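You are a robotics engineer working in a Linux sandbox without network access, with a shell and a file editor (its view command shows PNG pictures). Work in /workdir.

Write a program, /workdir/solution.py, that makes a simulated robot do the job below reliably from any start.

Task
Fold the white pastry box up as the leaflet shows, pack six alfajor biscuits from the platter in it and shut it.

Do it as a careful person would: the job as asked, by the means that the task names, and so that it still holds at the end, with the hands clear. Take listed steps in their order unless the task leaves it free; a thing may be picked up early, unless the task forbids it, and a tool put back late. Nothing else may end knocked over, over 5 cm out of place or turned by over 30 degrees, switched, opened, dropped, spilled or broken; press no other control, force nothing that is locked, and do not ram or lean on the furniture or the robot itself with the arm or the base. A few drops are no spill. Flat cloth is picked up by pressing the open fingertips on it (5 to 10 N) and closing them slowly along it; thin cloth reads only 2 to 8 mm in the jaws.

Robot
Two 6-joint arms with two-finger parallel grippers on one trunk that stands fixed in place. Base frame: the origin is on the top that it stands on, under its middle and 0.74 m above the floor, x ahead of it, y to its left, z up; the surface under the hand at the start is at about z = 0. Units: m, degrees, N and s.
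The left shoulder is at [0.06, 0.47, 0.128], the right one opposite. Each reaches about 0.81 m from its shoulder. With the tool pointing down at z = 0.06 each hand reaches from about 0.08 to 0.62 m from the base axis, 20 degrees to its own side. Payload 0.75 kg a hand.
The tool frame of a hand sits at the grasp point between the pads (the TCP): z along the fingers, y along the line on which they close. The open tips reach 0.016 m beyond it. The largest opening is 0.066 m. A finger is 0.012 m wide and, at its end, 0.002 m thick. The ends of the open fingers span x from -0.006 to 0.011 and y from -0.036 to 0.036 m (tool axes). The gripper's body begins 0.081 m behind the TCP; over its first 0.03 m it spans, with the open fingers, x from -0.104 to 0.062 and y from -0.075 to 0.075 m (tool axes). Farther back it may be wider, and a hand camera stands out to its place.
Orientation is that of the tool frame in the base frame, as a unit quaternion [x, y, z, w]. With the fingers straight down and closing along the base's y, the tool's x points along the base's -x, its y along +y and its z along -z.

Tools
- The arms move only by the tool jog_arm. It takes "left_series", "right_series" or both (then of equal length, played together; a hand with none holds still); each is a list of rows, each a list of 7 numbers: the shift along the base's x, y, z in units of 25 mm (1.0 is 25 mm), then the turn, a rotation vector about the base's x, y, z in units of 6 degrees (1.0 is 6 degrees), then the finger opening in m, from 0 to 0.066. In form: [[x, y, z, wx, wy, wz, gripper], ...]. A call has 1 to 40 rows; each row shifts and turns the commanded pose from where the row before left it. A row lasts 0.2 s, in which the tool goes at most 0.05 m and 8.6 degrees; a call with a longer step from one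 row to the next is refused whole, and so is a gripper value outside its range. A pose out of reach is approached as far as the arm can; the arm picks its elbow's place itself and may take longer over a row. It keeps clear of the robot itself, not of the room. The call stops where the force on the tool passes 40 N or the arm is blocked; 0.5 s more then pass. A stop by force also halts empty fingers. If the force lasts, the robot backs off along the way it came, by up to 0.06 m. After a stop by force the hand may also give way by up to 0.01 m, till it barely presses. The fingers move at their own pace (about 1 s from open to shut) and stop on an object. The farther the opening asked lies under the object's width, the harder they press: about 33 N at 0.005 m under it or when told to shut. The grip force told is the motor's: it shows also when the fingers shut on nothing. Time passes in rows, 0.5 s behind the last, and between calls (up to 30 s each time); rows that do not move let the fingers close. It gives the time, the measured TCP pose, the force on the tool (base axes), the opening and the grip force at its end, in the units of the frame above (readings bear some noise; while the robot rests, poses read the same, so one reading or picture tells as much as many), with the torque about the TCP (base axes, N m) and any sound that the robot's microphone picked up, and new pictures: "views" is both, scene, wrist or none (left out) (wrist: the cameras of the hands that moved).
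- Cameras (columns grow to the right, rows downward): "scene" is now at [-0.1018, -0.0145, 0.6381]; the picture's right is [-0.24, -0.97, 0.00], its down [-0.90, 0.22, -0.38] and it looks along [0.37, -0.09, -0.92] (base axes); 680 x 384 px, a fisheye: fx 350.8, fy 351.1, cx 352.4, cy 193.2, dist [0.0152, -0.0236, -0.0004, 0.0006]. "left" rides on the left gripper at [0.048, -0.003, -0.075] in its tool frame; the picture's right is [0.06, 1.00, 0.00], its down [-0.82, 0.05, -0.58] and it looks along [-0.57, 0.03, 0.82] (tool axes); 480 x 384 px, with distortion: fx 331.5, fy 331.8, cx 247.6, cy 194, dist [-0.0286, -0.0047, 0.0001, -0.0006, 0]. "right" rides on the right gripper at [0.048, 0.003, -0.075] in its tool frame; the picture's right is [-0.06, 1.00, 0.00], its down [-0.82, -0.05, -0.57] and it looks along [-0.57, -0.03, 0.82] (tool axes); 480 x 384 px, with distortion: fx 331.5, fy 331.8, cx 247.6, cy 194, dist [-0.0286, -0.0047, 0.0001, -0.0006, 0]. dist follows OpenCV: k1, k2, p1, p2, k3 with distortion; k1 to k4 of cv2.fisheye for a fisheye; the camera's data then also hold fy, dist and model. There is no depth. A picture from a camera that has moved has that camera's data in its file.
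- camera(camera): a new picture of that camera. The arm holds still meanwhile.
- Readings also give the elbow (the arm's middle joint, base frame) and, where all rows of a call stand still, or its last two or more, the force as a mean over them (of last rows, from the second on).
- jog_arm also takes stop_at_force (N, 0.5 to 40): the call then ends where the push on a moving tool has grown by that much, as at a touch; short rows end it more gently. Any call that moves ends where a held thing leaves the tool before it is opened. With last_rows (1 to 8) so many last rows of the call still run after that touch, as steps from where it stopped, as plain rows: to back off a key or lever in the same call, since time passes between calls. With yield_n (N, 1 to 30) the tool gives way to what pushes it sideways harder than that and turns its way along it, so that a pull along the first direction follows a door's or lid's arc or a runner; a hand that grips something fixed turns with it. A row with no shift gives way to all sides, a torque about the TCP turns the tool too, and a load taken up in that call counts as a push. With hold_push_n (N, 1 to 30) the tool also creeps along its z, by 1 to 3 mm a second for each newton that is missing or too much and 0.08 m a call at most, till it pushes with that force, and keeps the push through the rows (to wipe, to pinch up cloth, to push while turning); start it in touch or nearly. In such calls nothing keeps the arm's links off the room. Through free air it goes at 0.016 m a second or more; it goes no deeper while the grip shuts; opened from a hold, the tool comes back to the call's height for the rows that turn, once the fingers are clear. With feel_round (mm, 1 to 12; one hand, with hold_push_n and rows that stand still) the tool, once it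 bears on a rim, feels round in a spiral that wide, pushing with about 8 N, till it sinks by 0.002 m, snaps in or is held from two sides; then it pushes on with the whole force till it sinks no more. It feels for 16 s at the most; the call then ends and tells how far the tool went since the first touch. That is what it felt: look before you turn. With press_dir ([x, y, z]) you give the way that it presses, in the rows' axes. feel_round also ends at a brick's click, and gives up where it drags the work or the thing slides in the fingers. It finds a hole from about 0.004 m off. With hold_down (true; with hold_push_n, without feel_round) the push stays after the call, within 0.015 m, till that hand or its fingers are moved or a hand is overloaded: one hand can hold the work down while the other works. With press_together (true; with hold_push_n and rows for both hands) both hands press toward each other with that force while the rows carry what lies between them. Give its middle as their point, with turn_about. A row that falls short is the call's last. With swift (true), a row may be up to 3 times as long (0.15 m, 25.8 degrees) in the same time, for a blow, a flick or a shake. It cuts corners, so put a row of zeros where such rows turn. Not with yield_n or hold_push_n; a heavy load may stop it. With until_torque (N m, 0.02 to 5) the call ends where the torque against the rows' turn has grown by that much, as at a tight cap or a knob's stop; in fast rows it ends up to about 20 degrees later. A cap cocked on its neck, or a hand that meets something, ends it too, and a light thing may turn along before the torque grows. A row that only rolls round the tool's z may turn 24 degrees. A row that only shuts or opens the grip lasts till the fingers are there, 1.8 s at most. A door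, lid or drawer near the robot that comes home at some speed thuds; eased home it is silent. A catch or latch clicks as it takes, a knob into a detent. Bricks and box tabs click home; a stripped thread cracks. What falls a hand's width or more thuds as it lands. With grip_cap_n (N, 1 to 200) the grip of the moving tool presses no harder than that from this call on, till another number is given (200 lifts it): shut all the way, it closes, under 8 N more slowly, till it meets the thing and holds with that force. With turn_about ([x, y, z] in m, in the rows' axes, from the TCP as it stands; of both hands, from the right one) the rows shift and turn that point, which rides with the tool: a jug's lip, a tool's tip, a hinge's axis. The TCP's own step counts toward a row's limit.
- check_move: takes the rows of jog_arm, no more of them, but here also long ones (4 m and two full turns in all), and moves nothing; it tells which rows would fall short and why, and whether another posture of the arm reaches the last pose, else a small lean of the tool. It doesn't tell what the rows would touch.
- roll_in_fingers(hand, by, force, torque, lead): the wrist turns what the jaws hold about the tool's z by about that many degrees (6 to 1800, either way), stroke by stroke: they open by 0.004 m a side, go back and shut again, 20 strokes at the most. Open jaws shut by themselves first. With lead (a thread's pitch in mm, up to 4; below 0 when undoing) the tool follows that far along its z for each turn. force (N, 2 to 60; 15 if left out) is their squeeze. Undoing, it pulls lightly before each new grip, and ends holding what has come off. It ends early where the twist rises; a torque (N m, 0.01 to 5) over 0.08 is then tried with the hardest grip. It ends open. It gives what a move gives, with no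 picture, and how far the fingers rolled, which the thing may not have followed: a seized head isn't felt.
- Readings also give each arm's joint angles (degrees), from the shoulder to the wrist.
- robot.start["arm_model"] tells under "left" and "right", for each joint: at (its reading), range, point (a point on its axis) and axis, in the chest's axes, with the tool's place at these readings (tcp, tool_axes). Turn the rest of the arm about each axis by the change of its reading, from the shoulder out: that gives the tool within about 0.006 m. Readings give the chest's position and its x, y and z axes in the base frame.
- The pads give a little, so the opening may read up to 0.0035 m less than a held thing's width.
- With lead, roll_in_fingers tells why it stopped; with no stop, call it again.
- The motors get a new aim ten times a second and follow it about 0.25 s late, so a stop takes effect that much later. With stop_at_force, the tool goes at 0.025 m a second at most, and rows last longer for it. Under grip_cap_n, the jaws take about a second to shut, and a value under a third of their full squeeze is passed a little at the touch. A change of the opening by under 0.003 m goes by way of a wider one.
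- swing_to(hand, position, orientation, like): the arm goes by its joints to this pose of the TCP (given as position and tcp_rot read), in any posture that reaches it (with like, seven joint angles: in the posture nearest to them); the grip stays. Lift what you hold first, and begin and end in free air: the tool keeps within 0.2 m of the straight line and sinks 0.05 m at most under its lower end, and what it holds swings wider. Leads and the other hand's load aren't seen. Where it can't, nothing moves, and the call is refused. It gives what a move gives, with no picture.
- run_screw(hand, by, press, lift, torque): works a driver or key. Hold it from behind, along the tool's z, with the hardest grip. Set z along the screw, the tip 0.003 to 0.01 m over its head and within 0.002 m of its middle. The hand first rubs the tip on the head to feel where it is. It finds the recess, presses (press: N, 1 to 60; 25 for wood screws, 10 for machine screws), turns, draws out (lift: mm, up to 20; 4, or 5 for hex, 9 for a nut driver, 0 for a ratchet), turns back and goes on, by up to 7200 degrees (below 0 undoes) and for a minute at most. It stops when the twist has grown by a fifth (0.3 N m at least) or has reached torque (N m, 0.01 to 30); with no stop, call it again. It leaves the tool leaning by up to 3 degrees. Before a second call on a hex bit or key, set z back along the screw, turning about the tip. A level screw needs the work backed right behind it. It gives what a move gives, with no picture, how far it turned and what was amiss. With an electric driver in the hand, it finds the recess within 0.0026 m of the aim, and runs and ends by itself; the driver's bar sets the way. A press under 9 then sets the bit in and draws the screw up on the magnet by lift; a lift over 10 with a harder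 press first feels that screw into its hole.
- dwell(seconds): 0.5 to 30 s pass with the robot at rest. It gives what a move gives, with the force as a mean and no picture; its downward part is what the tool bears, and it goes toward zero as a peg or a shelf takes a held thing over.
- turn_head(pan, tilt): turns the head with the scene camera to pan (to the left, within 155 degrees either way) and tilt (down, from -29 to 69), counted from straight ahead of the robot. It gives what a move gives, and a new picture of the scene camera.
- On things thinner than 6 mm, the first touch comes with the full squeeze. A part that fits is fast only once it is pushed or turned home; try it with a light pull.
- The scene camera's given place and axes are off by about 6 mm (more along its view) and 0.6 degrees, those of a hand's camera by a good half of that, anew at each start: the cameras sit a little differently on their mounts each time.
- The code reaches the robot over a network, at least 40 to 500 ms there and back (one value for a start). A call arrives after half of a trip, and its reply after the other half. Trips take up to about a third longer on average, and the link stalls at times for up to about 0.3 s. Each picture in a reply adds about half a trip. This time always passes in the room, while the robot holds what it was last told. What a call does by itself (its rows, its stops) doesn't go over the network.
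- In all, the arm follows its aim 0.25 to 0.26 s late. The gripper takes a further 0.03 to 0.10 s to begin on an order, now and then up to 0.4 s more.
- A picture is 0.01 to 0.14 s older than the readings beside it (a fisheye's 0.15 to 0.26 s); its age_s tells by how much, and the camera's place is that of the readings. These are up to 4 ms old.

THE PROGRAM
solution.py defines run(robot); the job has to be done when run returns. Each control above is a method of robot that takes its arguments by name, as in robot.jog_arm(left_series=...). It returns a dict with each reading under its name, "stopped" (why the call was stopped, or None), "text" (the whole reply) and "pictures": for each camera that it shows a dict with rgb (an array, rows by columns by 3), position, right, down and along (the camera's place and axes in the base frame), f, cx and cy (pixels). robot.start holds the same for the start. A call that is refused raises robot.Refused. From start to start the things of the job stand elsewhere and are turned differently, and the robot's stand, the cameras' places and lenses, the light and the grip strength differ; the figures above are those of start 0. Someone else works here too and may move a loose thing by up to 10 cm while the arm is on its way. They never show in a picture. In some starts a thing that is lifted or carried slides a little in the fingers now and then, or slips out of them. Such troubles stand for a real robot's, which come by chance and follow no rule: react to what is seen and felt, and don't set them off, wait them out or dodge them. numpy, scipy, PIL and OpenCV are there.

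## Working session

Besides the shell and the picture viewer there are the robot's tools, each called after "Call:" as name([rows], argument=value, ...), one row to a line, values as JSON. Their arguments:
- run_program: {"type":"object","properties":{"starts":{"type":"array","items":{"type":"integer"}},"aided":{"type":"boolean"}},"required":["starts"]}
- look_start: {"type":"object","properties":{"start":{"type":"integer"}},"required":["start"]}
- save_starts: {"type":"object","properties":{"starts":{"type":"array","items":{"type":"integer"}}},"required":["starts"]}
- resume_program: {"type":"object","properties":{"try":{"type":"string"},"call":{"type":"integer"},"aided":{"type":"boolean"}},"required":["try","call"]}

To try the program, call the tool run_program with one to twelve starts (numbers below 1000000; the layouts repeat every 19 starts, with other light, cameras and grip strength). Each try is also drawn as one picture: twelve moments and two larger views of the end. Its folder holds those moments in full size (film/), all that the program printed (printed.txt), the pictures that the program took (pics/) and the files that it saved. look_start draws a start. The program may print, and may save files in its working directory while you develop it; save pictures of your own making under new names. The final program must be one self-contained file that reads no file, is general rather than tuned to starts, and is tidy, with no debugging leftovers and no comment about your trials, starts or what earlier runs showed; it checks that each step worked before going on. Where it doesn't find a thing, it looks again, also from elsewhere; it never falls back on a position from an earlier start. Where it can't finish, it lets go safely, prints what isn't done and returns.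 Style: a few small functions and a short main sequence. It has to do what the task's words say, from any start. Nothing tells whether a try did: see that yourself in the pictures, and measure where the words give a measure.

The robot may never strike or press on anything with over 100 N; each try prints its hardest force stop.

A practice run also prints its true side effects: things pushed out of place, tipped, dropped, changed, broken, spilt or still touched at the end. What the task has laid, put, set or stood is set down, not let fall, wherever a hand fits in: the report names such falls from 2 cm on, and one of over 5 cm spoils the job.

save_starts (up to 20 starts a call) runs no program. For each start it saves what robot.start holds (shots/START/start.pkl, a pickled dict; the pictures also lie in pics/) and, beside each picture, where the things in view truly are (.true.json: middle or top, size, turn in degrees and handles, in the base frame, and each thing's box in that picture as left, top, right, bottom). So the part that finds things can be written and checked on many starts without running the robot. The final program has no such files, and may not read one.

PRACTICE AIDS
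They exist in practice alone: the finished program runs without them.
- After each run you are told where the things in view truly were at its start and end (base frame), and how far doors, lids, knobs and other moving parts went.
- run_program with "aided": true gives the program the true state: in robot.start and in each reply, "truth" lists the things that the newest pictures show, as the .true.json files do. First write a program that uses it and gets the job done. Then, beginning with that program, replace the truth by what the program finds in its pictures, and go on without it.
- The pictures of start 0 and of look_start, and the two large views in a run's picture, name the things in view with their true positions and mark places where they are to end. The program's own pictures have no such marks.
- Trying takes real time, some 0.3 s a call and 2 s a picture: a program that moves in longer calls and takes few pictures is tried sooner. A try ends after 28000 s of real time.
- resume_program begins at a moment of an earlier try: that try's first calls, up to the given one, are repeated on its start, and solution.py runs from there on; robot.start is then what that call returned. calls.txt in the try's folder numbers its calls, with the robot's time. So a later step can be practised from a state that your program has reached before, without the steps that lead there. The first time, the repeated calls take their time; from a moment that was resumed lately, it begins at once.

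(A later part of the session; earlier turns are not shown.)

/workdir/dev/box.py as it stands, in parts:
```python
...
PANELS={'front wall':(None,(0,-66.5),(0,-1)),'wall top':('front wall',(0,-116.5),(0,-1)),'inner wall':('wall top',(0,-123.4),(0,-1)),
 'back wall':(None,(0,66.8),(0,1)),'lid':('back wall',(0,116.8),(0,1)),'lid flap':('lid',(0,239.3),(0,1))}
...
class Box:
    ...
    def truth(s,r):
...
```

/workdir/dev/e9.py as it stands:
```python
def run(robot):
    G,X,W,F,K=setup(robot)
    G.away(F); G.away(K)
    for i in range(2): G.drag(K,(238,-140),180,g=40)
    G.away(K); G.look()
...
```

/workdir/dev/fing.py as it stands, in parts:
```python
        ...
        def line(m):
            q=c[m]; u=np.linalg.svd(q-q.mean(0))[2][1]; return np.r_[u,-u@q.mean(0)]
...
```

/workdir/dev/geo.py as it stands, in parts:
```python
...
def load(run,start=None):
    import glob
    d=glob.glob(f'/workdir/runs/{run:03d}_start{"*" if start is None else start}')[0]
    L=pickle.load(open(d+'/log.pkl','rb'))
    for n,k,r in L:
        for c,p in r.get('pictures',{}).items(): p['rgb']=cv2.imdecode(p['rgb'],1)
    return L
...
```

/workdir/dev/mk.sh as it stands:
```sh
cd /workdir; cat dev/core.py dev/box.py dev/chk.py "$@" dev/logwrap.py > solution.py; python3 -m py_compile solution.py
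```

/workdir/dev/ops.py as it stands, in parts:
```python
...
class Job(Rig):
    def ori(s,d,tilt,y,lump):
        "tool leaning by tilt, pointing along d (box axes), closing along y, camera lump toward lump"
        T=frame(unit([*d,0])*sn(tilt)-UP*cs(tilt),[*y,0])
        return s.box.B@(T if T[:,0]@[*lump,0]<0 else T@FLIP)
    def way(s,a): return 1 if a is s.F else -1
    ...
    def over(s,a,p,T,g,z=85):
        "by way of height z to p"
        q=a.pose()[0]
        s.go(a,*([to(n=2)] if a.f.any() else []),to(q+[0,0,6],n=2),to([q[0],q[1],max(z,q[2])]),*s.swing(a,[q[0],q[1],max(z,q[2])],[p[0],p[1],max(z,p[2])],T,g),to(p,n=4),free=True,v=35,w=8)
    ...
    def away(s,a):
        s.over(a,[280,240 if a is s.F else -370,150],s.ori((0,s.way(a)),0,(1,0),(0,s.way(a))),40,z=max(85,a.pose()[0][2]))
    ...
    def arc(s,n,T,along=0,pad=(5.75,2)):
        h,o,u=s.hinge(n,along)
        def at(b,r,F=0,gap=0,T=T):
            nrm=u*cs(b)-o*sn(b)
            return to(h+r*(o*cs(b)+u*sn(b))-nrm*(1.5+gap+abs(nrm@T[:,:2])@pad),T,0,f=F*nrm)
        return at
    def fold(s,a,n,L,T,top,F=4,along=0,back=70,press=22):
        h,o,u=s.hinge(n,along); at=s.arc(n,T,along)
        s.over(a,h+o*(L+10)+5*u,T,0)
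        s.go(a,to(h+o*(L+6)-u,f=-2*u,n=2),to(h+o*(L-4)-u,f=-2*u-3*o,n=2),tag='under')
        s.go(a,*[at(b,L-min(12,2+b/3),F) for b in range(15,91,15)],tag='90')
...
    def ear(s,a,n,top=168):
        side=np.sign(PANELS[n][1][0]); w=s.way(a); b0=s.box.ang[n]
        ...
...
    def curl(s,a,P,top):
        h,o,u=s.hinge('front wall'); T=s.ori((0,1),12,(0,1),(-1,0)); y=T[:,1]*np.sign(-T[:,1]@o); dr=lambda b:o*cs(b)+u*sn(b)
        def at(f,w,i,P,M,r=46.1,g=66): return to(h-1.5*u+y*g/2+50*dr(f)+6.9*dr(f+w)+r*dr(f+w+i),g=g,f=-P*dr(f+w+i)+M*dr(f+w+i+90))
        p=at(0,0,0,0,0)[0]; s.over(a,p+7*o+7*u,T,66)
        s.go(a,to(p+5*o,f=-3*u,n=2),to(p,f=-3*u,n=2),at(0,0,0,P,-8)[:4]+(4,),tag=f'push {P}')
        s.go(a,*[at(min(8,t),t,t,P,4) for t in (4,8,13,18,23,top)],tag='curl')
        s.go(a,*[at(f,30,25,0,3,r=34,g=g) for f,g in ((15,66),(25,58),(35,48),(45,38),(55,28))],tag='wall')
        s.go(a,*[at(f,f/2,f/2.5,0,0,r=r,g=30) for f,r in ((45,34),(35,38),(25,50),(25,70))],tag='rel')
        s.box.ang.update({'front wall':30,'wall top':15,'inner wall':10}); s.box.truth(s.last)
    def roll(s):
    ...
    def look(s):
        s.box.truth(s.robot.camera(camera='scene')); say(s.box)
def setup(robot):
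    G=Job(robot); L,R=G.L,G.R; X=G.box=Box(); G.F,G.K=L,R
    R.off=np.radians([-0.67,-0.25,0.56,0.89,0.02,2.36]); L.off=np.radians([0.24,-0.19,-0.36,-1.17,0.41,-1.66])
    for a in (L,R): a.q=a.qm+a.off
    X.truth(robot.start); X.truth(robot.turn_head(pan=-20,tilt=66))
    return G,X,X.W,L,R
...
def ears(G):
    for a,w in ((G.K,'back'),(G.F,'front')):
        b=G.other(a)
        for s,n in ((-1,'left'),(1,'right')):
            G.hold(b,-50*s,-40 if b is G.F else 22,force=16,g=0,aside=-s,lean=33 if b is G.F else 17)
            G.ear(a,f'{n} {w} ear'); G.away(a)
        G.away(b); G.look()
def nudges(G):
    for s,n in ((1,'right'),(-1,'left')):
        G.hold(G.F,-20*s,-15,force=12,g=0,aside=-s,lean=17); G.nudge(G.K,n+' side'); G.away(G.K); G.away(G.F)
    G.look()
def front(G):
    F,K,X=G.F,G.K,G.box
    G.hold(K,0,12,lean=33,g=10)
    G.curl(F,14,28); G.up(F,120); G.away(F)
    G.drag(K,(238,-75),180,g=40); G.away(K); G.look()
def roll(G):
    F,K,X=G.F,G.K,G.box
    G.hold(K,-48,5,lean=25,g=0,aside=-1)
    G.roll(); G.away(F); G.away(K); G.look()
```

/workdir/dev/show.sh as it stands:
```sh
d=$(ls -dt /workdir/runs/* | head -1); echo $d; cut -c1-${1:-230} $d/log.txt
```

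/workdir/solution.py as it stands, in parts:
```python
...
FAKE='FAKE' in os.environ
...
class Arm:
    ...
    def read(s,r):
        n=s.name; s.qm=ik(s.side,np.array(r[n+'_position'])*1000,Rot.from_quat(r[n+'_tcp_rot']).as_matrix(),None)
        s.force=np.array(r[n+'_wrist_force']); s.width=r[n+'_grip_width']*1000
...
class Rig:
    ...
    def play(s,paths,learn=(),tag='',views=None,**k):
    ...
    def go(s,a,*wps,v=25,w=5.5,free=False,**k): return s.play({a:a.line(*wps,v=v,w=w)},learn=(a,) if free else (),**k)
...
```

Call:
resume_program(try="024_start12", call=23, aided=true)

```text
start 12: the program ran to its end; ended at 76 s after 12 calls; force stops 1, the hardest at 43 N; side effects: wj box is still touched; wj box left side is still touched; picture: runs/025_start12/film.png
truly, at the start (base frame, m): white pastry box middle [0.25, -0.077, 0.002], turned 174.0 degrees; alfajor biscuit middle [0.224, 0.169, 0.017], turned 106.0 degrees; white pastry box inside top [0.25, -0.078, 0.003], turned 174.0 degrees; alfajor biscuit middle [0.141, 0.234, 0.017], turned -104.0 degrees; alfajor biscuit middle [0.149, 0.161, 0.017], turned -154.0 degrees; alfajor biscuit middle [0.298, 0.177, 0.017], turned 6.0 degrees; alfajor biscuit middle [0.291, 0.25, 0.017], turned 56.0 degrees; alfajor biscuit middle [0.216, 0.242, 0.017], turned 156.0 degrees; white pastry box left lid wing middle [0.334, -0.268, 0.002], turned to 0.0 degrees (shut 90.0, open 0.0); white pastry box lid flap middle [0.223, -0.336, 0.002], turned to 0.0 degrees (shut 90.0, open 0.0); white pastry box lid middle [0.232, -0.254, 0.002], turned to -0.0 degrees (shut 90.0, open 0.0); platter middle [0.22, 0.206, 0.006], turned 96.0 degrees; white pastry box left back ear middle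 [0.354, -0.179, 0.002], turned to 0.0 degrees (shut 90.0, open 0.0); white pastry box back wall middle [0.241, -0.168, 0.002], turned to -0.0 degrees (shut 90.0, open 0.0); white pastry box right lid wing middle [0.129, -0.246, 0.002], turned to 0.0 degrees (shut 90.0, open 0.0); white pastry box left side middle [0.364, -0.089, 0.002], turned to -0.0 degrees (shut 90.0, open 0.0)
truly, at the end (base frame, m): white pastry box middle [0.239, -0.137, 0.002], turned 177.0 degrees; alfajor biscuit middle [0.224, 0.169, 0.017], turned 106.0 degrees; white pastry box inside top [0.239, -0.139, 0.003], turned 177.0 degrees; alfajor biscuit middle [0.141, 0.234, 0.017], turned -104.0 degrees; alfajor biscuit middle [0.149, 0.161, 0.017], turned -154.0 degrees; alfajor biscuit middle [0.298, 0.177, 0.017], turned 6.0 degrees; alfajor biscuit middle [0.291, 0.25, 0.017], turned 56.0 degrees; alfajor biscuit middle [0.216, 0.242, 0.017], turned 156.0 degrees; white pastry box left side middle [0.304, -0.141, 0.01], turned to 160.0 degrees (shut 90.0, open 0.0); white pastry box left back ear middle [0.309, -0.211, 0.036], turned to -77.3 degrees (shut 90.0, open 0.0); white pastry box right side middle [0.125, -0.13, 0.002], turned to 0.3 degrees (shut 90.0, open 0.0); white pastry box front wall middle [0.244, -0.046, 0.002], turned to 0.0 degrees (shut 90.0, open 0.0); white pastry box back wall middle [0.233, -0.229, 0.002], turned to 0.1 degrees (shut 90.0, open 0.0); white pastry box left front ear middle [0.318, -0.072, 0.037], turned to -77.3 degrees (shut 90.0, open 0.0); white pastry box right front ear middle [0.131, -0.038, 0.002], turned to 0.2 degrees (shut 90.0, open 0.0); white pastry box wall top middle [0.246, -0.017, 0.002], turned to -0.0 degrees (shut 90.0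, open 0.0)
truly, parts that move: white pastry box left lid wing turns from 90 (shut) to 0 (open) degrees: 0 at the start, 0 to 0 on the way, 0 at the end; white pastry box lid flap turns from 90 (shut) to 0 (open) degrees: 0 at the start, 0 to 0 on the way, 0 at the end; white pastry box lid turns from 90 (shut) to 0 (open) degrees: -0 at the start, -0 to -0 on the way, -0 at the end; white pastry box left back ear turns from 90 (shut) to 0 (open) degrees: 0 at the start, -78.9 to 0.3 on the way, -77.3 at the end; white pastry box back wall turns from 90 (shut) to 0 (open) degrees: -0 at the start, -0 to 0.2 on the way, 0.1 at the end; white pastry box right lid wing turns from 90 (shut) to 0 (open) degrees: 0 at the start, 0 to 0.1 on the way, 0.1 at the end; white pastry box left side turns from 90 (shut) to 0 (open) degrees: -0 at the start, -0 to 162.2 on the way, 160 at the end; white pastry box inner wall turns from 90 (shut) to 0 (open) degrees: -0 at the start, -0 to -0 on the way, -0 at the end
Traceback (most recent call last):
  File "solution.py", line 330, in run
    try: _run(w)
         ~~~~^^^
  File "solution.py", line 313, in run
    G.go(K,at(b,r,f)[:4]+(2,),tag=f'{b} {f}')
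    ~~~~^^^^^^^^^^^^^^^^^^^^^^^^^^^^^^^^^^^^^
  File "solution.py", line 92, in go
    def go(s,a,*wps,v=25,w=5.5,free=False,**k): return s.play({a:a.line(*wps,v=v,w=w)},learn=(a,) if free else (),**k)
                                                       ~~~~~~^^^^^^^^^^^^^^^^^^^^^^^^^^^^^^^^^^^^^^^^^^^^^^^^^^^^^^^^^
  File "solution.py", line 90, in play
    if bad: raise RuntimeError(bad)
            ^^^^^^^^^^^^^^^^^^^^^^^
RuntimeError: stopped in row 2 (right hand): the force on the tool passed its limit at 43 N (the readings are from after the stop); the commanded pose is now the measured one
```

```bash
cd /workdir; bash dev/show.sh 150 | grep -v '|  *$'
```

```text
/workdir/runs/025_start12
3 t64 135 6 r [ 298 -176   33] e [-4.2  1.9  1.4] F [11  4  0] g 0.0  | LS=136 LBE=-4
4 t65 140 8 r [ 295 -176   30] e [-4.5  1.9  1.6] F [11  4  6] g 0.0  | LS=141 LBE=-12
5 t67 145 10 r [ 293 -176   27] e [-3.9  1.9  1.8] F [10  1 13] g 0.0  | LS=145 LBE=-22
6 t68 150 12 r [ 290 -176   24] e [-4.9  2.1  0.6] F [12  3 15] g 0.0  | LS=152 LBE=-43
7 t69 155 14 r [ 288 -176   21] e [-5.6  2.2 -1.4] F [ 9  3 11] g 0.0  | LS=159 LBE=-71
8 t70 160 14 r [ 287 -175   17] e [-4.6  2.   0.6] F [ 9  2 17] g 0.0  | LS=161 LBE=-77
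9 t72 165 14 r [ 286 -175   14] e [-3.8  2.1  3.2] F [11  0 26] g 0.0  | LS=162 LBE=-79
12 t76 175 18 r [ 283 -173   18] e [0. 0. 0.] F [2 0 6] g 0.9 stopped in row 2 (right hand): the force on the tool passed its limit at 43 N (the readi
```

```bash
cd /workdir; python3 - <<'E'
s=open('dev/ops.py').read()
a=s.index("        if top>90: s.go(a,*[at(b,L-12,np.interp");b=s.index("        s.go(a,*[at(b,L-12,gap=3)")
s=s[:a]+"""        s.go(a,*[at(b,L-9,F) for b in (100,110,120,130)],*[at(b,L-9,f)[:4]+(4,) for b,f in ((135,6),(140,8),(145,10),(150,12),(155,14),(160,14))],tag=f'{top}')
"""+s[b:]
s=s.replace("for b in np.linspace(top,back,6)[1:]],tag='back')\n        s.box.ang[n]=.547*top-4.4; s.box.truth(s.last)\n    def ear","for b in np.linspace(top,back,8)[1:]],tag='back')\n        s.box.ang[n]=.547*top-4.4; s.box.ang.update({n[:-4]+e+' ear':-40 for e in ('front','back')}); s.box.truth(s.last)\n    def ear")
open('dev/ops.py','w').write(s)
E
sed -i 's/sides(G,176)/sides(G,161)/' dev/e9.py; bash dev/mk.sh dev/ops.py dev/e9.py; python3 dev/fake.py; sed -n '/def fold/,/def nudge/p' dev/ops.py
```

```text
   !! r jump -24@4/5   << 53 t147 right back ear r [ 186 -233   22
   !! l reach 8@17/22   << 61 t174  l [380 -49  11] e [ -2.7  -2.2 
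   !! l pole -6@26/27   << 68 t200  l [ 96 -49  11] e [  0.1   0.  
   !! l pole 8@0/5   << 69 t202 right front ear l [187 -47  22] 
   !! hands 14@7/8   << 70 t204 right front ear l [ 164 -123   2
   !! hands 18@1/2   << 104 t281 T180 l [223 -12  18] e [ 0.8 -3
   !! hands 18@0/3   << 105 t282 pinch l [223 -12  18] e [-0.  -
   !! hands 18@0/4   << 106 t284 open l [223 -12  18] e [ 2.7  2
   B 238 -75 180.0 FW=30 WT=15 IW=10 LS=83.667 LFE=87.496 LBE=87.496 RS=83.667 RFE=87.496 RBE=87.496 time 295.4000000000001
    def fold(s,a,n,L,T,top,F=4,along=0,back=70,press=22):
        h,o,u=s.hinge(n,along); at=s.arc(n,T,along)
        s.over(a,h+o*(L+10)+5*u,T,0)
        s.go(a,to(h+o*(L+6)-u,f=-2*u,n=2),to(h+o*(L-4)-u,f=-2*u-3*o,n=2),tag='under')
        s.go(a,*[at(b,L-min(12,2+b/3),F) for b in range(15,91,15)],tag='90')
        s.go(a,*[at(b,L-9,F) for b in (100,110,120,130)],*[at(b,L-9,f)[:4]+(4,) for b,f in ((135,6),(140,8),(145,10),(150,12),(155,14),(160,14))],tag=f'{top}')
        s.go(a,*[at(b,L-12,gap=3) for b in np.linspace(top,back,8)[1:]],tag='back')
        s.box.ang[n]=.547*top-4.4; s.box.ang.update({n[:-4]+e+' ear':-40 for e in ('front','back')}); s.box.truth(s.last)
    def ear(s,a,n,top=168):
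        side=np.sign(PANELS[n][1][0]); w=s.way(a); b0=s.box.ang[n]
        def T(b):
            d=[-side*np.interp(b,[45,110],[19 if w>0 else 23,0]),25 if w>0 else -np.interp(b,[90,140],[16,3])]
            return s.ori(d,np.hypot(*d),(0,1),(side if w<0 else -1,0))
        at=lambda b,**k:s.arc(n,None,along=side*np.interp(b,[30,90],[-12,-8]))(b,49,**{'T':T(b),**k})
        s.over(a,at(b0,gap=8)[0]+s.box.B@[side*9,0,0],T(0),0)
        s.go(a,*[at(b,F=2) for b in np.linspace(b0,60,5)],tag=n)
        s.go(a,*[at(b,F=2) for b in np.linspace(60,top,9)[1:]],tag=n)
        s.go(a,*[at(b,gap=3,T=T(180)) for b in np.linspace(top,70,6)[1:]],tag='back')
        s.box.ang[n]=.547*top-4.4; s.box.truth(s.last)
    def nudge(s,a,n):
```

```bash
cd /workdir; python3 - <<'E'
s=open('dev/ops.py').read()
a=s.index("    def ear(");b=s.index("    def curl(")
s=s[:a]+'''    def ear(s,a,n,top=168):
        side=np.sign(PANELS[n][1][0]); w=s.way(a); X=s.box; sd=n.split()[0]+' side'
        def T(b):
            d=[-side*np.interp(b,[-40,20,45,110],[0,17,17,0]),np.interp(b,[-40,45],[20,25]) if w>0 else -np.interp(b,[-40,45,90,140],[3,15,15,3])]
            return s.ori(d,np.hypot(*d),(0,1),(side if w<0 else -1,0))
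        at=lambda b,**k:s.arc(n,None,along=side*np.interp(b,[-40,20,90],[3,-12,-9]))(b,np.interp(b,[-40,30],[40,49]),**{'T':T(b),**k})
        s.over(a,at(-68)[0],T(-68),0)
        s.go(a,*[at(b,F=2) for b in np.linspace(-60,60,9)],tag=n)
        s.go(a,*[at(b,F=2) for b in np.linspace(60,top,9)[1:]],tag=n)
        s.go(a,*[at(b,gap=3,T=T(180)) for b in np.linspace(top,80,6)[1:]],tag='back')
        X.ang[n]=.547*top-4.4; X.truth(s.last)
    def nudge(s,a,n):
        side=np.sign(PANELS[n][1][0]); T=s.ori((-side,2*s.way(a)*(a is s.F)),18,(0,1),(side if a is s.K else -1,0)); at=s.arc(n,T,along=-25*s.way(a))
        s.over(a,at(62,42,gap=11)[0],T,0,z=70)
        s.go(a,*[at(b,38,2) for b in (70,82,94)],tag='nudge'); s.go(a,*[at(b,38,gap=2) for b in (88,80,70)],tag='back')
'''+s[b:]
s=s.replace("G.ear(a,f'{n} {w} ear'); G.away(a)","G.ear(a,f'{n} {w} ear'); G.nudge(a,n+' side'); G.away(a)")
open('dev/ops.py','w').write(s)
E
bash dev/mk.sh dev/ops.py dev/e9.py; python3 dev/fake.py
```

```text
Traceback (most recent call last):
  File "/workdir/solution.py", line 327, in run
    try: _run(w)
         ~~~~^^^
  File "/workdir/solution.py", line 312, in run
    sides(G,161); ears(G); front(G); roll(G)
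                  ~~~~^^^
  File "/workdir/solution.py", line 292, in ears
    G.ear(a,f'{n} {w} ear'); G.nudge(a,n+' side'); G.away(a)
                             ~~~~~~~^^^^^^^^^^^^^
  File "/workdir/solution.py", line 241, in nudge
    s.over(a,at(62,42,gap=11)[0],T,0,z=70)
    ~~~~~~^^^^^^^^^^^^^^^^^^^^^^^^^^^^^^^^
  File "/workdir/solution.py", line 190, in over
    s.go(a,*([to(n=2)] if a.f.any() else []),to(q+[0,0,6],n=2),to([q[0],q[1],max(z,q[2])]),*s.swing(a,[q[0],q[1],max(z,q[2])],[p[0],p[1],max(z,p[2])],T,g),to(p,n=4),free=True,v=35,w=8)
                                                                                            ~~~~~~~^^^^^^^^^^^^^^^^^^^^^^^^^^^^^^^^^^^^^^^^^^^^^^^^^^^^^^^
  File "/workdir/solution.py", line 184, in swing
    T0=a.pose()[1]; p0,p1=np.array(p0,float),np.array(p1,float); q0,q1=[ik(a.side,p-R@TIP,R,None) for p,R in ((p0,T0),(p1,T))]
                                                                        ~~^^^^^^^^^^^^^^^^^^^^^^^
  File "/workdir/solution.py", line 28, in ik
    if d>U+300-4: raise ValueError(f'out of reach {p} {d}')
                  ^^^^^^^^^^^^^^^^^^^^^^^^^^^^^^^^^^^^^^^^^
ValueError: out of reach [ 368.9 -110.6   84.6] 640.8915597500921
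   !! l reach 25@16/21, l finger left front ear 2@20/21   << 67 t187  l [369 -67  26] e [ -2.4  -2.  
70 t193 back l [282 -61  23] e [ 5.1 -2.  25. ] F [-1 -1  1] g 0.0  |  time 193.00000000000006
```

```bash
cd /workdir; sed -i "s/ G.nudge(a,n+' side'); G.away(a)/ G.away(a)/" dev/ops.py; bash dev/mk.sh dev/ops.py dev/e9.py; python3 dev/fake.py
```

```text
   !! l reach 25@16/21, l finger left front ear 2@20/21   << 61 t174  l [369 -67  26] e [ -2.4  -2.  
   !! l finger right front ear 2@23/24   << 68 t201  l [107 -67  26] e [ -0.8  -0.3 
   !! hands 14@7/8   << 70 t206 right front ear l [ 164 -123   2
   !! hands 18@1/2   << 104 t283 T180 l [223 -12  18] e [ 0.8 -3
   !! hands 18@0/3   << 105 t284 pinch l [223 -12  18] e [-0.  -
   !! hands 18@0/4   << 106 t285 open l [223 -12  18] e [ 2.7  2
   B 238 -75 180.0 FW=30 WT=15 IW=10 LS=83.667 LFE=87.496 LBE=87.496 RS=83.667 RFE=87.496 RBE=87.496 time 297.2000000000001
```

```bash
cd /workdir; sed -i "s/s.over(a,at(-68)\[0\],T(-68),0)/s.over(a,at(-80)[0],T(-80),0)/" dev/ops.py; bash dev/mk.sh dev/ops.py dev/e9.py; python3 dev/fake.py | head -3
```

```text
   !! l reach 18@16/21   << 61 t174  l [370 -74  26] e [ -2.4  -2.1 
   !! hands 14@7/8   << 70 t206 right front ear l [ 164 -123   2
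   !! hands 18@1/2   << 104 t283 T180 l [223 -12  18] e [ 0.8 -3
```

Call:
run_program(starts=[12], aided=true)

```text
start 12: the program ran to its end; ended at 331 s after 110 calls; force stops 0; side effects: none; picture: runs/026_start12/film.png
truly, at the start (base frame, m): white pastry box middle [0.25, -0.077, 0.002], turned 174.0 degrees; alfajor biscuit middle [0.224, 0.169, 0.017], turned 106.0 degrees; white pastry box inside top [0.25, -0.078, 0.003], turned 174.0 degrees; alfajor biscuit middle [0.141, 0.234, 0.017], turned -104.0 degrees; alfajor biscuit middle [0.149, 0.161, 0.017], turned -154.0 degrees; alfajor biscuit middle [0.298, 0.177, 0.017], turned 6.0 degrees; alfajor biscuit middle [0.291, 0.25, 0.017], turned 56.0 degrees; alfajor biscuit middle [0.216, 0.242, 0.017], turned 156.0 degrees; white pastry box left lid wing middle [0.334, -0.268, 0.002], turned to 0.0 degrees (shut 90.0, open 0.0); white pastry box lid flap middle [0.223, -0.336, 0.002], turned to 0.0 degrees (shut 90.0, open 0.0); white pastry box lid middle [0.232, -0.254, 0.002], turned to -0.0 degrees (shut 90.0, open 0.0); platter middle [0.22, 0.206, 0.006], turned 96.0 degrees; white pastry box left back ear middle [0.354, -0.179, 0.002], turned to 0.0 degrees (shut 90.0, open 0.0); white pastry box back wall middle [0.241, -0.168, 0.002], turned to -0.0 degrees (shut 90.0, open 0.0); white pastry box right lid wing middle [0.129, -0.246, 0.002], turned to 0.0 degrees (shut 90.0, open 0.0); white pastry box left side middle [0.364, -0.089, 0.002], turned to -0.0 degrees (shut 90.0, open 0.0)
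truly, at the end (base frame, m): white pastry box middle [0.243, -0.077, 0.002], turned 179.0 degrees; alfajor biscuit middle [0.224, 0.169, 0.017], turned 106.0 degrees; white pastry box inside top [0.243, -0.079, 0.003], turned 179.0 degrees; alfajor biscuit middle [0.141, 0.234, 0.017], turned -104.0 degrees; alfajor biscuit middle [0.149, 0.161, 0.017], turned -154.0 degrees; alfajor biscuit middle [0.298, 0.177, 0.017], turned 6.0 degrees; alfajor biscuit middle [0.291, 0.25, 0.017], turned 56.0 degrees; alfajor biscuit middle [0.216, 0.242, 0.017], turned 156.0 degrees; white pastry box lid flap middle [0.238, -0.338, 0.002], turned to 0.0 degrees (shut 90.0, open 0.0); platter middle [0.22, 0.206, 0.006], turned 96.0 degrees; white pastry box lid middle [0.24, -0.256, 0.002], turned to -0.0 degrees (shut 90.0, open 0.0); white pastry box left lid wing middle [0.343, -0.26, 0.002], turned to 0.0 degrees (shut 90.0, open 0.0); white pastry box inner wall middle [0.245, 0.064, 0.025], turned to 28.8 degrees (shut 90.0, open 0.0); white pastry box right lid wing middle [0.137, -0.257, 0.002], turned to 0.1 degrees (shut 90.0, open 0.0); white pastry box wall top middle [0.245, 0.042, 0.008], turned to 7.6 degrees (shut 90.0, open 0.0); white pastry box back wall middle [0.241, -0.169, 0.002], turned to 0.0 degrees (shut 90.0, open 0.0)
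truly, parts that move: white pastry box left lid wing turns from 90 (shut) to 0 (open) degrees: 0 at the start, 0 to 0 on the way, 0 at the end; white pastry box lid flap turns from 90 (shut) to 0 (open) degrees: 0 at the start, 0 to 0 on the way, 0 at the end; white pastry box lid turns from 90 (shut) to 0 (open) degrees: -0 at the start, -0 to -0 on the way, -0 at the end; white pastry box left back ear turns from 90 (shut) to 0 (open) degrees: 0 at the start, -73.1 to 172 on the way, 89.6 at the end; white pastry box back wall turns from 90 (shut) to 0 (open) degrees: -0 at the start, -0 to 0.2 on the way, 0 at the end; white pastry box right lid wing turns from 90 (shut) to 0 (open) degrees: 0 at the start, 0 to 0.2 on the way, 0.1 at the end; white pastry box left side turns from 90 (shut) to 0 (open) degrees: -0 at the start, -0 to 159.6 on the way, 71.8 at the end; white pastry box inner wall turns from 90 (shut) to 0 (open) degrees: -0 at the start, -0 to 34.5 on the way, 28.8 at the end
```

```bash
cd /workdir; bash dev/show.sh 150 | grep -v '|  *$'
```

```text
/workdir/runs/026_start12
6 t20 drag r [ 238 -140    3] e [-0.3  2.9  0.9] F [ 4 11  7] g 40.0  | B 243 -124 176
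7 t22  r [ 238 -140   85] e [ 2.5  0.2 -1.2] F [ 1  1 -6] g 40.0  | B 243 -125 176
10 t28 drag r [ 238 -140    3] e [-0.8  1.6  0.9] F [ 4 11  6] g 40.0  | B 240 -136 177
   B 240 -136 177.3 
18 t49 push 18 r [ 347 -147    7] e [ 0.3 -0.2  0.3] F [18  4 16] g 66.0 
19 t51 peel r [ 342 -146   29] e [ 0.1 -2.3 -2.4] F [22  5  0] g 66.0  | B 240 -137 177 LS=23
20 t53 rel r [ 357 -147   29] e [ 1.2  0.5 -0.6] F [-9 -7 -1] g 66.0 
20 t53 rel l [ 197 -119    3] e [-0.8 -0.7  2.3] F [ 2 -6 23] g 29.5  | LS=6
23 t60 90 r [ 330 -177   40] e [ 2.  -0.6  4. ] F [12  6  2] g 0.0  | B 239 -137 177 LS=85
24 t66 161 r [ 288 -174   17] e [-0.3 -0.1 -0.4] F [ 7  2 16] g 0.0  | B 239 -136 177 LS=160 LFE=-73 LBE=-73
25 t69 back r [ 346 -177   35] e [ 0.8  0.1 -0. ] F [-9 -7  0] g 0.0  | LS=87 LFE=-35 LBE=-35
26 t73  r [ 280 -370  150] e [0.8 2.  0.9] F [6 4 1] g 40.0  | B 239 -137 177
27 t77  l [ 284 -124   10] e [-0.   0.2 -1.5] F [ 1 -5  3] g 30.1  | B 239 -137 176
29 t83  r [ 125 -135   14] e [ 0.5 -0.7  0.1] F [0 2 4] g 66.0  | B 239 -137 177
31 t87 push 18 r [ 132 -136    7] e [-5.4 -1.   1.4] F [-19   0  21] g 66.0 
32 t88 peel r [ 137 -136   29] e [-0.5 -1.9 -2.7] F [-13   0  -6] g 66.0  | RS=21
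33 t90 rel r [ 122 -135   29] e [0.  1.9 1.1] F [ 1  8 -5] g 66.0 
33 t90 rel l [ 284 -124    3] e [ 0.2 -0.1  2.8] F [-4  9 16] g 30.1  | RS=5
36 t97 90 r [ 145 -167   40] e [-1.5  2.8  4.9] F [-5 -1  2] g 0.0  | B 246 -136 177 LS=86 RS=78
37 t104 161 r [ 186 -169   17] e [-0.4 -0.4  0.7] F [-7 -2 19] g 0.0  | RS=155 RFE=-57 RBE=-57
38 t106 back r [ 129 -166   35] e [-0.2  1.6 -1.9] F [0 2 4] g 0.0  | RS=84 RFE=-33 RBE=-33
   B 246 -136 176.9 LS=86.3 LFE=-35.4 LBE=-35.3 RS=84.5 RFE=-32.8 RBE=-32.8
45 t133 left back ear r [ 292 -232   20] e [-0.2 -0.8 -0.2] F [ 8  4 -3] g 0.0  | LS=90 LBE=60
46 t135 left back ear r [ 316 -157   19] e [-0.4 -1.4 -0.5] F [-11  -8   2] g 0.0  | LS=82 LBE=172
47 t137 back r [ 286 -218   25] e [-1.1 -0.3  0.1] F [ 6  6 -2] g 0.0  | LBE=92
50 t155  l [298 -99  10] e [ 0.  -0.6 -0.6] F [ 2 -4  3] g 0.0  | LBE=90
53 t165 right back ear r [ 190 -226   21] e [ 0.4 -0.3 -0.9] F [-5 -7  2] g 0.0  | RS=90 RBE=60
54 t167 right back ear r [ 174 -149   18] e [ 0.9 -0.7 -1.3] F [-1 -9 -2] g 0.0  | RS=81 RBE=172
55 t169 back r [ 196 -213   25] e [ 1.2  0.  -1.4] F [ 4  8 -2] g 0.0  | RBE=91
57 t181  l [280 240 150] e [-0.6  0.   1.1] F [ 6 -7 -1] g 40.0  | RBE=89
   B 246 -136 176.9 LS=82.0 LFE=-35.3 LBE=90.0 RS=81.4 RFE=-32.7 RBE=89.3
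60 t188 hold r [ 195 -155    3] e [-0.5 -0.1  0.9] F [ 2  1 22] g 0.0  | B 246 -135 177 RS=82
   !! l reach 7@16/21
61 t193  l [382 -77  25] e [-0.2  0.7 -2. ] F [ 1 -1  2] g 0.0  | RS=81
62 t196 left front ear l [303 -45  23] e [-1.5 -0.9  0.3] F [ 10 -14  -2] g 0.0  | LS=85 LFE=58
63 t199 left front ear l [ 320 -122   20] e [ 1.8  1.8 -0.9] F [-10  17   0] g 0.0  | LS=73 LFE=168
64 t201 back l [299 -59  31] e [-0.  -1.2 -1.2] F [  7 -14  -2] g 0.0  | LS=72 LFE=87
69 t225 right front ear l [199 -40  23] e [-0.3  0.6 -1.3] F [-3 11  1] g 0.0  | RFE=57
   !! hands 14@7/8
70 t227 right front ear l [ 173 -114   21] e [-2.4 -0.2 -2.6] F [-3 15  1] g 0.0  | RS=78 RFE=168
71 t229 back l [204 -54  28] e [ 0.2 -1.  -1.6] F [  4 -14  -2] g 0.0  | RFE=87
72 t235  l [280 240 150] e [-0.3 -0.3 -0.8] F [ 5 -6 -1] g 40.0  | RS=77
   B 246 -135 176.9 LS=71.7 LFE=86.6 LBE=90.0 RS=77.4 RFE=86.7 RBE=89.2
76 t247 hold r [ 246 -147    3] e [-0.7  0.7  2.3] F [-1  0 23] g 9.9  | B 247 -134 177
79 t257 curl l [253 -25  59] e [-0.4  4.1 -7.8] F [-5 22  8] g 66.0  | B 247 -135 177 WT=24 IW=34
80 t260 wall l [251 -64  83] e [-1.4  0.4 -2.6] F [-6 18 -3] g 28.2  | FW=5 IW=29
81 t262 rel l [255  16  80] e [-0.7 -1.1 -1.7] F [  5 -12   0] g 30.4  | WT=7
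84 t273  r [ 247 -135   10] e [ 0.2 -0.6  0.3] F [2 1 4] g 40.0  | B 247 -134 177
86 t276 drag r [238 -75   3] e [ 5.5 -5.9  1.2] F [ -2 -15  19] g 40.0  | B 244 -81 179 FW=7 RFE=86
87 t278  r [238 -75  85] e [ 0.5  0.6 -1.5] F [ 0  0 -6] g 40.0  | B 242 -78 179
88 t283  r [ 280 -370  150] e [ 1.6 -0.   1.3] F [8 4 0] g 40.0  | B 242 -79 179 IW=28
   B 242 -79 178.9 FW=6.7 WT=6.8 IW=28.3 LS=71.8 LFE=86.6 LBE=89.7 RS=77.4 RFE=86.2 RBE=88.9
90 t289  r [290 -84  10] e [-1.2 -1.4  0.2] F [0 1 4] g 0.0  | B 242 -78 179 LFE=86
91 t291 hold r [290 -84   3] e [-1.7 -0.   0.7] F [ 5  0 23] g 0.0  | B 243 -77 179
92 t296  l [231 102  -3] e [ 1.  -0.2  4.8] F [ 0  7 21] g 0.0  | B 243 -78 179
94 t298 wall l [229  -7  92] e [-0.9  0.3 -3.8] F [-4 12 -2] g 0.0  | FW=6 WT=8 IW=29
   !! hands 18@1/2
   !! hands 18@0/3
   !! hands 18@0/4
109 t330  r [ 280 -370  150] e [0.6 1.2 0.1] F [6 5 1] g 40.0  | B 243 -77 179
   B 243 -77 179.0 FW=5.9 WT=7.6 IW=28.8 LS=71.8 LFE=86.0 LBE=89.6 RS=77.4 RFE=86.2 RBE=88.9
```

```bash
cd /workdir; python3 - <<'E'
s=open('dev/ops.py').read()
a=s.index("    def nudge(");b=s.index("    def curl(")
s=s[:a]+'''    def nudge(s):
        A={s.K:s.arc('left side',s.ori((1,0),15,(0,1),(-1,0))),s.F:s.arc('right side',s.ori((-1,1.5),20,(0,1),(-1,0)))}
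        for a,at in A.items(): p,T=at(62,42,gap=11)[:2]; s.over(a,p,T,0)
        s.play({a:a.line(*[at(b,38,2) for b in (70,78,86,93,93)]) for a,at in A.items()},tag='nudge')
        s.play({a:a.line(*[at(b,38,gap=2) for b in (88,80,70)]) for a,at in A.items()},tag='back')
'''+s[b:]
s=s.replace("""[at(f,30,25,0,3,r=34,g=g) for f,g in ((15,66),(25,58),(35,48),(45,38),(55,28))]""","""[at(f,w,w,0,3,r=r,g=g) for f,w,r,g in ((9,30,28,66),(12,30,16,66),(20,27,16,62),(30,23,16,55),(42,19,16,46),(55,19,16,36),(65,19,16,32))]""")
s=s.replace("""[at(f,f/2,f/2.5,0,0,r=r,g=30) for f,r in ((45,34),(35,38),(25,50),(25,70))]""","""[at(f,14,14,0,0,r=r,g=36) for f,r in ((55,20),(40,28),(30,40),(25,55),(25,75))]""")
a=s.index("def nudges(");b=s.index("def front(")
s=s[:a]+s[b:]
open('dev/ops.py','w').write(s)
E
cat > dev/e8.py <<'E'
def run(robot):
    G,X,W,F,K=setup(robot)
    X.ang.update({'left side':72,'right side':77,'left front ear':87,'left back ear':90,'right front ear':87,'right back ear':89})
    if FAKE: X.c=np.array([246,-135,0.]); X.yaw=177
    G.away(F); G.away(K); G.nudge(); G.away(F); G.away(K); G.look()
    front(G); roll(G)
E
bash dev/mk.sh dev/ops.py dev/e8.py; python3 dev/fake.py; sed -n 72,75p runs/026_start12/calls.txt
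```

```text
   !! hands 14@7/8   << 16 t52 wall l [250 -66  71] e [ 0.4 -5. 
   !! hands 18@1/2   << 40 t99 T180 l [223 -12  18] e [ 0.8 -3.6
   !! hands 18@0/3   << 41 t100 pinch l [223 -12  18] e [-0.1 -7
   !! hands 18@0/4   << 42 t101 open l [223 -12  18] e [ 2.6  2.
   B 238 -75 180.0 FW=30 WT=15 IW=10 LS=72 LFE=87 LBE=90 RS=77 RFE=87 RBE=89 time 113.3
72 234.8 s jog_arm
73 240.8 s jog_arm
74 241.2 s camera
75 245.3 s jog_arm
```

Call:
resume_program(try="026_start12", call=74, aided=true)

```text
start 12: the program ran to its end; ended at 330 s after 28 calls; force stops 1, the hardest at 50 N; side effects: wj box is still touched; picture: runs/027_start12/film.png
truly, at the start (base frame, m): white pastry box middle [0.25, -0.077, 0.002], turned 174.0 degrees; alfajor biscuit middle [0.224, 0.169, 0.017], turned 106.0 degrees; white pastry box inside top [0.25, -0.078, 0.003], turned 174.0 degrees; alfajor biscuit middle [0.141, 0.234, 0.017], turned -104.0 degrees; alfajor biscuit middle [0.149, 0.161, 0.017], turned -154.0 degrees; alfajor biscuit middle [0.298, 0.177, 0.017], turned 6.0 degrees; alfajor biscuit middle [0.291, 0.25, 0.017], turned 56.0 degrees; alfajor biscuit middle [0.216, 0.242, 0.017], turned 156.0 degrees; white pastry box left lid wing middle [0.334, -0.268, 0.002], turned to 0.0 degrees (shut 90.0, open 0.0); white pastry box lid flap middle [0.223, -0.336, 0.002], turned to 0.0 degrees (shut 90.0, open 0.0); white pastry box lid middle [0.232, -0.254, 0.002], turned to -0.0 degrees (shut 90.0, open 0.0); platter middle [0.22, 0.206, 0.006], turned 96.0 degrees; white pastry box left back ear middle [0.354, -0.179, 0.002], turned to 0.0 degrees (shut 90.0, open 0.0); white pastry box back wall middle [0.241, -0.168, 0.002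], turned to -0.0 degrees (shut 90.0, open 0.0); white pastry box right lid wing middle [0.129, -0.246, 0.002], turned to 0.0 degrees (shut 90.0, open 0.0); white pastry box left side middle [0.364, -0.089, 0.002], turned to -0.0 degrees (shut 90.0, open 0.0)
truly, at the end (base frame, m): white pastry box middle [0.243, -0.078, 0.002], turned 179.0 degrees; white pastry box inside top [0.243, -0.08, 0.003], turned 179.0 degrees; alfajor biscuit middle [0.141, 0.234, 0.017], turned -104.0 degrees; alfajor biscuit middle [0.149, 0.161, 0.017], turned -154.0 degrees; alfajor biscuit middle [0.291, 0.25, 0.017], turned 56.0 degrees; alfajor biscuit middle [0.216, 0.242, 0.017], turned 156.0 degrees; white pastry box left side middle [0.333, -0.08, 0.027], turned to 87.4 degrees (shut 90.0, open 0.0); white pastry box inner wall middle [0.246, 0.062, 0.023], turned to 36.4 degrees (shut 90.0, open 0.0); white pastry box left back ear middle [0.304, -0.143, 0.028], turned to 89.7 degrees (shut 90.0, open 0.0); white pastry box wall top middle [0.246, 0.042, 0.004], turned to 8.0 degrees (shut 90.0, open 0.0); white pastry box left front ear middle [0.306, -0.014, 0.028], turned to 86.2 degrees (shut 90.0, open 0.0); white pastry box front wall middle [0.245, 0.014, 0.003], turned to 2.3 degrees (shut 90.0, open 0.0); platter middle [0.22, 0.206, 0.006], turned 96.0 degrees; white pastry box back wall middle [0.241, -0.17, 0.002], turned to 0.0 degrees (shut 90.0, open 0.0); white pastry box right back ear middle [0.179, -0.14, 0.029], turned to 89.0 degrees (shut 90.0, open 0.0); white pastry box right side middle [0.152, -0.076, 0.027], turned to 85.3 degrees (shut 90.0, open 0.0)
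truly, parts that move: white pastry box left lid wing turns from 90 (shut) to 0 (open) degrees: 0 at the start, 0 to 0.2 on the way, 0.2 at the end; white pastry box lid flap turns from 90 (shut) to 0 (open) degrees: 0 at the start, 0 to 0 on the way, 0 at the end; white pastry box lid turns from 90 (shut) to 0 (open) degrees: -0 at the start, -0 to -0 on the way, -0 at the end; white pastry box left back ear turns from 90 (shut) to 0 (open) degrees: 0 at the start, -73.1 to 172 on the way, 89.7 at the end; white pastry box back wall turns from 90 (shut) to 0 (open) degrees: -0 at the start, -0 to 0.2 on the way, 0 at the end; white pastry box right lid wing turns from 90 (shut) to 0 (open) degrees: 0 at the start, 0 to 0.2 on the way, 0.2 at the end; white pastry box left side turns from 90 (shut) to 0 (open) degrees: -0 at the start, -0 to 159.6 on the way, 87.4 at the end; white pastry box inner wall turns from 90 (shut) to 0 (open) degrees: -0 at the start, -0 to 37.2 on the way, 36.4 at the end
Traceback (most recent call last):
  File "solution.py", line 324, in run
    try: _run(w)
         ~~~~^^^
  File "solution.py", line 309, in run
    front(G); roll(G)
              ~~~~^^^
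  File "solution.py", line 303, in roll
    G.roll(); G.away(F); G.away(K); G.look()
    ~~~~~~^^
  File "solution.py", line 261, in roll
    s.over(a,at(b0-8,0,0,20,0,r=56)[0],T,0,z=120)
    ~~~~~~^^^^^^^^^^^^^^^^^^^^^^^^^^^^^^^^^^^^^^^
  File "solution.py", line 190, in over
    s.go(a,*([to(n=2)] if a.f.any() else []),to(q+[0,0,6],n=2),to([q[0],q[1],max(z,q[2])]),*s.swing(a,[q[0],q[1],max(z,q[2])],[p[0],p[1],max(z,p[2])],T,g),to(p,n=4),free=True,v=35,w=8)
    ~~~~^^^^^^^^^^^^^^^^^^^^^^^^^^^^^^^^^^^^^^^^^^^^^^^^^^^^^^^^^^^^^^^^^^^^^^^^^^^^^^^^^^^^^^^^^^^^^^^^^^^^^^^^^^^^^^^^^^^^^^^^^^^^^^^^^^^^^^^^^^^^^^^^^^^^^^^^^^^^^^^^^^^^^^^^^^^^^^^^
  File "solution.py", line 92, in go
    def go(s,a,*wps,v=25,w=5.5,free=False,**k): return s.play({a:a.line(*wps,v=v,w=w)},learn=(a,) if free else (),**k)
                                                       ~~~~~~^^^^^^^^^^^^^^^^^^^^^^^^^^^^^^^^^^^^^^^^^^^^^^^^^^^^^^^^^
  File "solution.py", line 90, in play
    if bad: raise RuntimeError(bad)
            ^^^^^^^^^^^^^^^^^^^^^^^
RuntimeError: stopped in row 20 (left hand): the force on the tool passed its limit at 50 N (the readings are from after the stop); the commanded pose is now the measured one
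```

```bash
cd /workdir; bash dev/show.sh 150 | grep -v '|  *$'
```

```text
/workdir/runs/027_start12
6 t261 nudge r [ 340 -140   40] e [ 1.7 -1.7 -0.7] F [13  9 -2] g 0.0 
6 t261 nudge l [ 152 -130   40] e [-3.5  1.4 -2.2] F [-6 18 -1] g 0.0  | B 246 -138 177 tilt1 LS=92 RS=92
7 t263 back r [ 357 -141   34] e [ 0.5  0.  -0.6] F [-10  -8   0] g 0.0 
7 t263 back l [ 136 -129   34] e [ 0.1  1.1 -3.1] F [  2 -19  -1] g 0.0  | B 248 -137 177 tilt0 LS=88 RS=86
8 t269  l [280 240 150] e [-0.7  0.1  0.7] F [ 7 -8  0] g 40.0  | B 248 -138 176
   B 248 -138 176.4 LS=87.8 LFE=87 LBE=90.0 RS=85.6 RFE=86.7 RBE=89.2
11 t279  r [ 247 -150   10] e [-0.2  0.1 -0.1] F [2 0 5] g 9.9  | B 248 -137 177
12 t281 hold r [ 247 -150    3] e [-0.6  1.   2.3] F [-1  1 20] g 9.9  | B 248 -137 176
15 t291 curl l [255 -28  59] e [ 0.1  3.7 -7.5] F [-6 21  6] g 66.0  | WT=27 IW=32
   !! hands 14@7/8
16 t294 wall l [253 -68  71] e [-1.9 -0.3 -1.9] F [-7 16 -2] g 32.2  | FW=1 IW=37
17 t295 rel l [258   7  89] e [-0.6 -0.8 -0.2] F [  6 -13  -1] g 36.3  | WT=8
20 t306  r [ 248 -137   10] e [0.1 0.4 1.1] F [1 1 4] g 40.0  | B 248 -136 176
22 t310 drag r [238 -75   3] e [ 5.4 -5.1  1.4] F [ -2 -16  20] g 40.0  | B 244 -81 179 FW=2 LS=87 RS=85 RFE=86
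23 t312  r [238 -75  85] e [ 0.7  0.7 -1.3] F [ 1  0 -5] g 40.0  | B 243 -78 179
24 t317  r [ 280 -370  150] e [-0.7 -0.1  1.7] F [6 4 1] g 40.0  | IW=36
   B 243 -78 178.7 FW=2.3 WT=8.0 IW=36.4 LS=87.4 LFE=87 LBE=89.7 RS=85.3 RFE=86.3 RBE=89.0
26 t323  r [291 -84  10] e [-0.1 -0.6 -0.9] F [1 1 3] g 0.0  | LFE=86
28 t330  l [232 100   3] e [0. 0. 0.] F [-1  1  0] g 0.0 stopped in row 20 (left hand): the force on the tool passed its limit at 50 N (the readings a
```

```bash
cd /workdir; cat > /tmp/q.py <<'E'
import sys; sys.path.insert(0,'dev'); import geo
L=geo.load(int(sys.argv[1]))
for i in map(int,sys.argv[2:]):
    n,k,r=L[i]; print(i,n,r['time'],[(x['name'][17:],x.get('now'),[round(v*1000) for v in x['centre']]) for x in r['truth'] if any(w in x['name'] for w in ('front wall','wall top','inner wall'))],len(r['truth']))
E
python3 /tmp/q.py 27 9 12 13 14 15 16 17 18 19 22 24; python3 /tmp/q.py 23 6 7 8 9 10
```

```text
9 jog_arm 274.4 [] 16
12 jog_arm 280.9 [('front wall', 0.1, [254, -45, 2]), ('wall top', -0.0, [256, -17, 2])] 16
13 jog_arm 286.1 [('inner wall', -0.0, [258, 11, 2]), ('wall top', -0.0, [256, -17, 2]), ('front wall', 0.0, [254, -45, 2])] 16
14 jog_arm 288.6 [('inner wall', -0.0, [258, 11, 2]), ('wall top', -0.0, [256, -17, 2]), ('front wall', 0.0, [254, -45, 2])] 16
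15 jog_arm 290.9 [('inner wall', 32.1, [257, -2, 26]), ('wall top', 26.8, [256, -18, 3]), ('front wall', -0.1, [254, -46, 2])] 16
16 jog_arm 293.5 [('front wall', 0.9, [254, -46, 2]), ('inner wall', 37.2, [257, 3, 21])] 16
17 jog_arm 295.4 [('inner wall', 37.2, [257, 3, 21]), ('wall top', 8.0, [256, -17, 3])] 16
18 jog_arm 296.7 [('front wall', 0.9, [254, -46, 2]), ('inner wall', 37.2, [257, 3, 21])] 16
19 jog_arm 302.1 [('front wall', 1.0, [254, -46, 2]), ('wall top', 8.0, [256, -17, 3])] 16
22 jog_arm 310.4 [('front wall', 2.3, [247, 10, 3]), ('wall top', 8.0, [247, 39, 4])] 16
24 jog_arm 316.9 [('inner wall', 36.4, [246, 62, 23]), ('wall top', 8.0, [246, 42, 4])] 16
6 jog_arm 315.8 [('inner wall', -0.0, [242, 52, 2]), ('wall top', 0.8, [241, 24, 2]), ('front wall', 0.0, [240, -4, 2])] 16
7 jog_arm 318.3 [('inner wall', -0.0, [242, 52, 2]), ('wall top', 0.7, [241, 24, 2]), ('front wall', 0.0, [240, -4, 2])] 16
8 jog_arm 320.7 [('inner wall', 14.3, [242, 39, 36]), ('wall top', 28.1, [241, 22, 14]), ('front wall', 11.4, [240, -5, 7])] 16
9 jog_arm 322.8 [('inner wall', 9.7, [240, -10, 77]), ('wall top', 27.3, [240, -6, 49]), ('front wall', 61.7, [240, -18, 24])] 16
10 jog_arm 324.7 [('inner wall', 3.3, [242, 37, 47]), ('wall top', 14.0, [241, 17, 27]), ('front wall', 28.0, [240, -7, 13])] 16
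```

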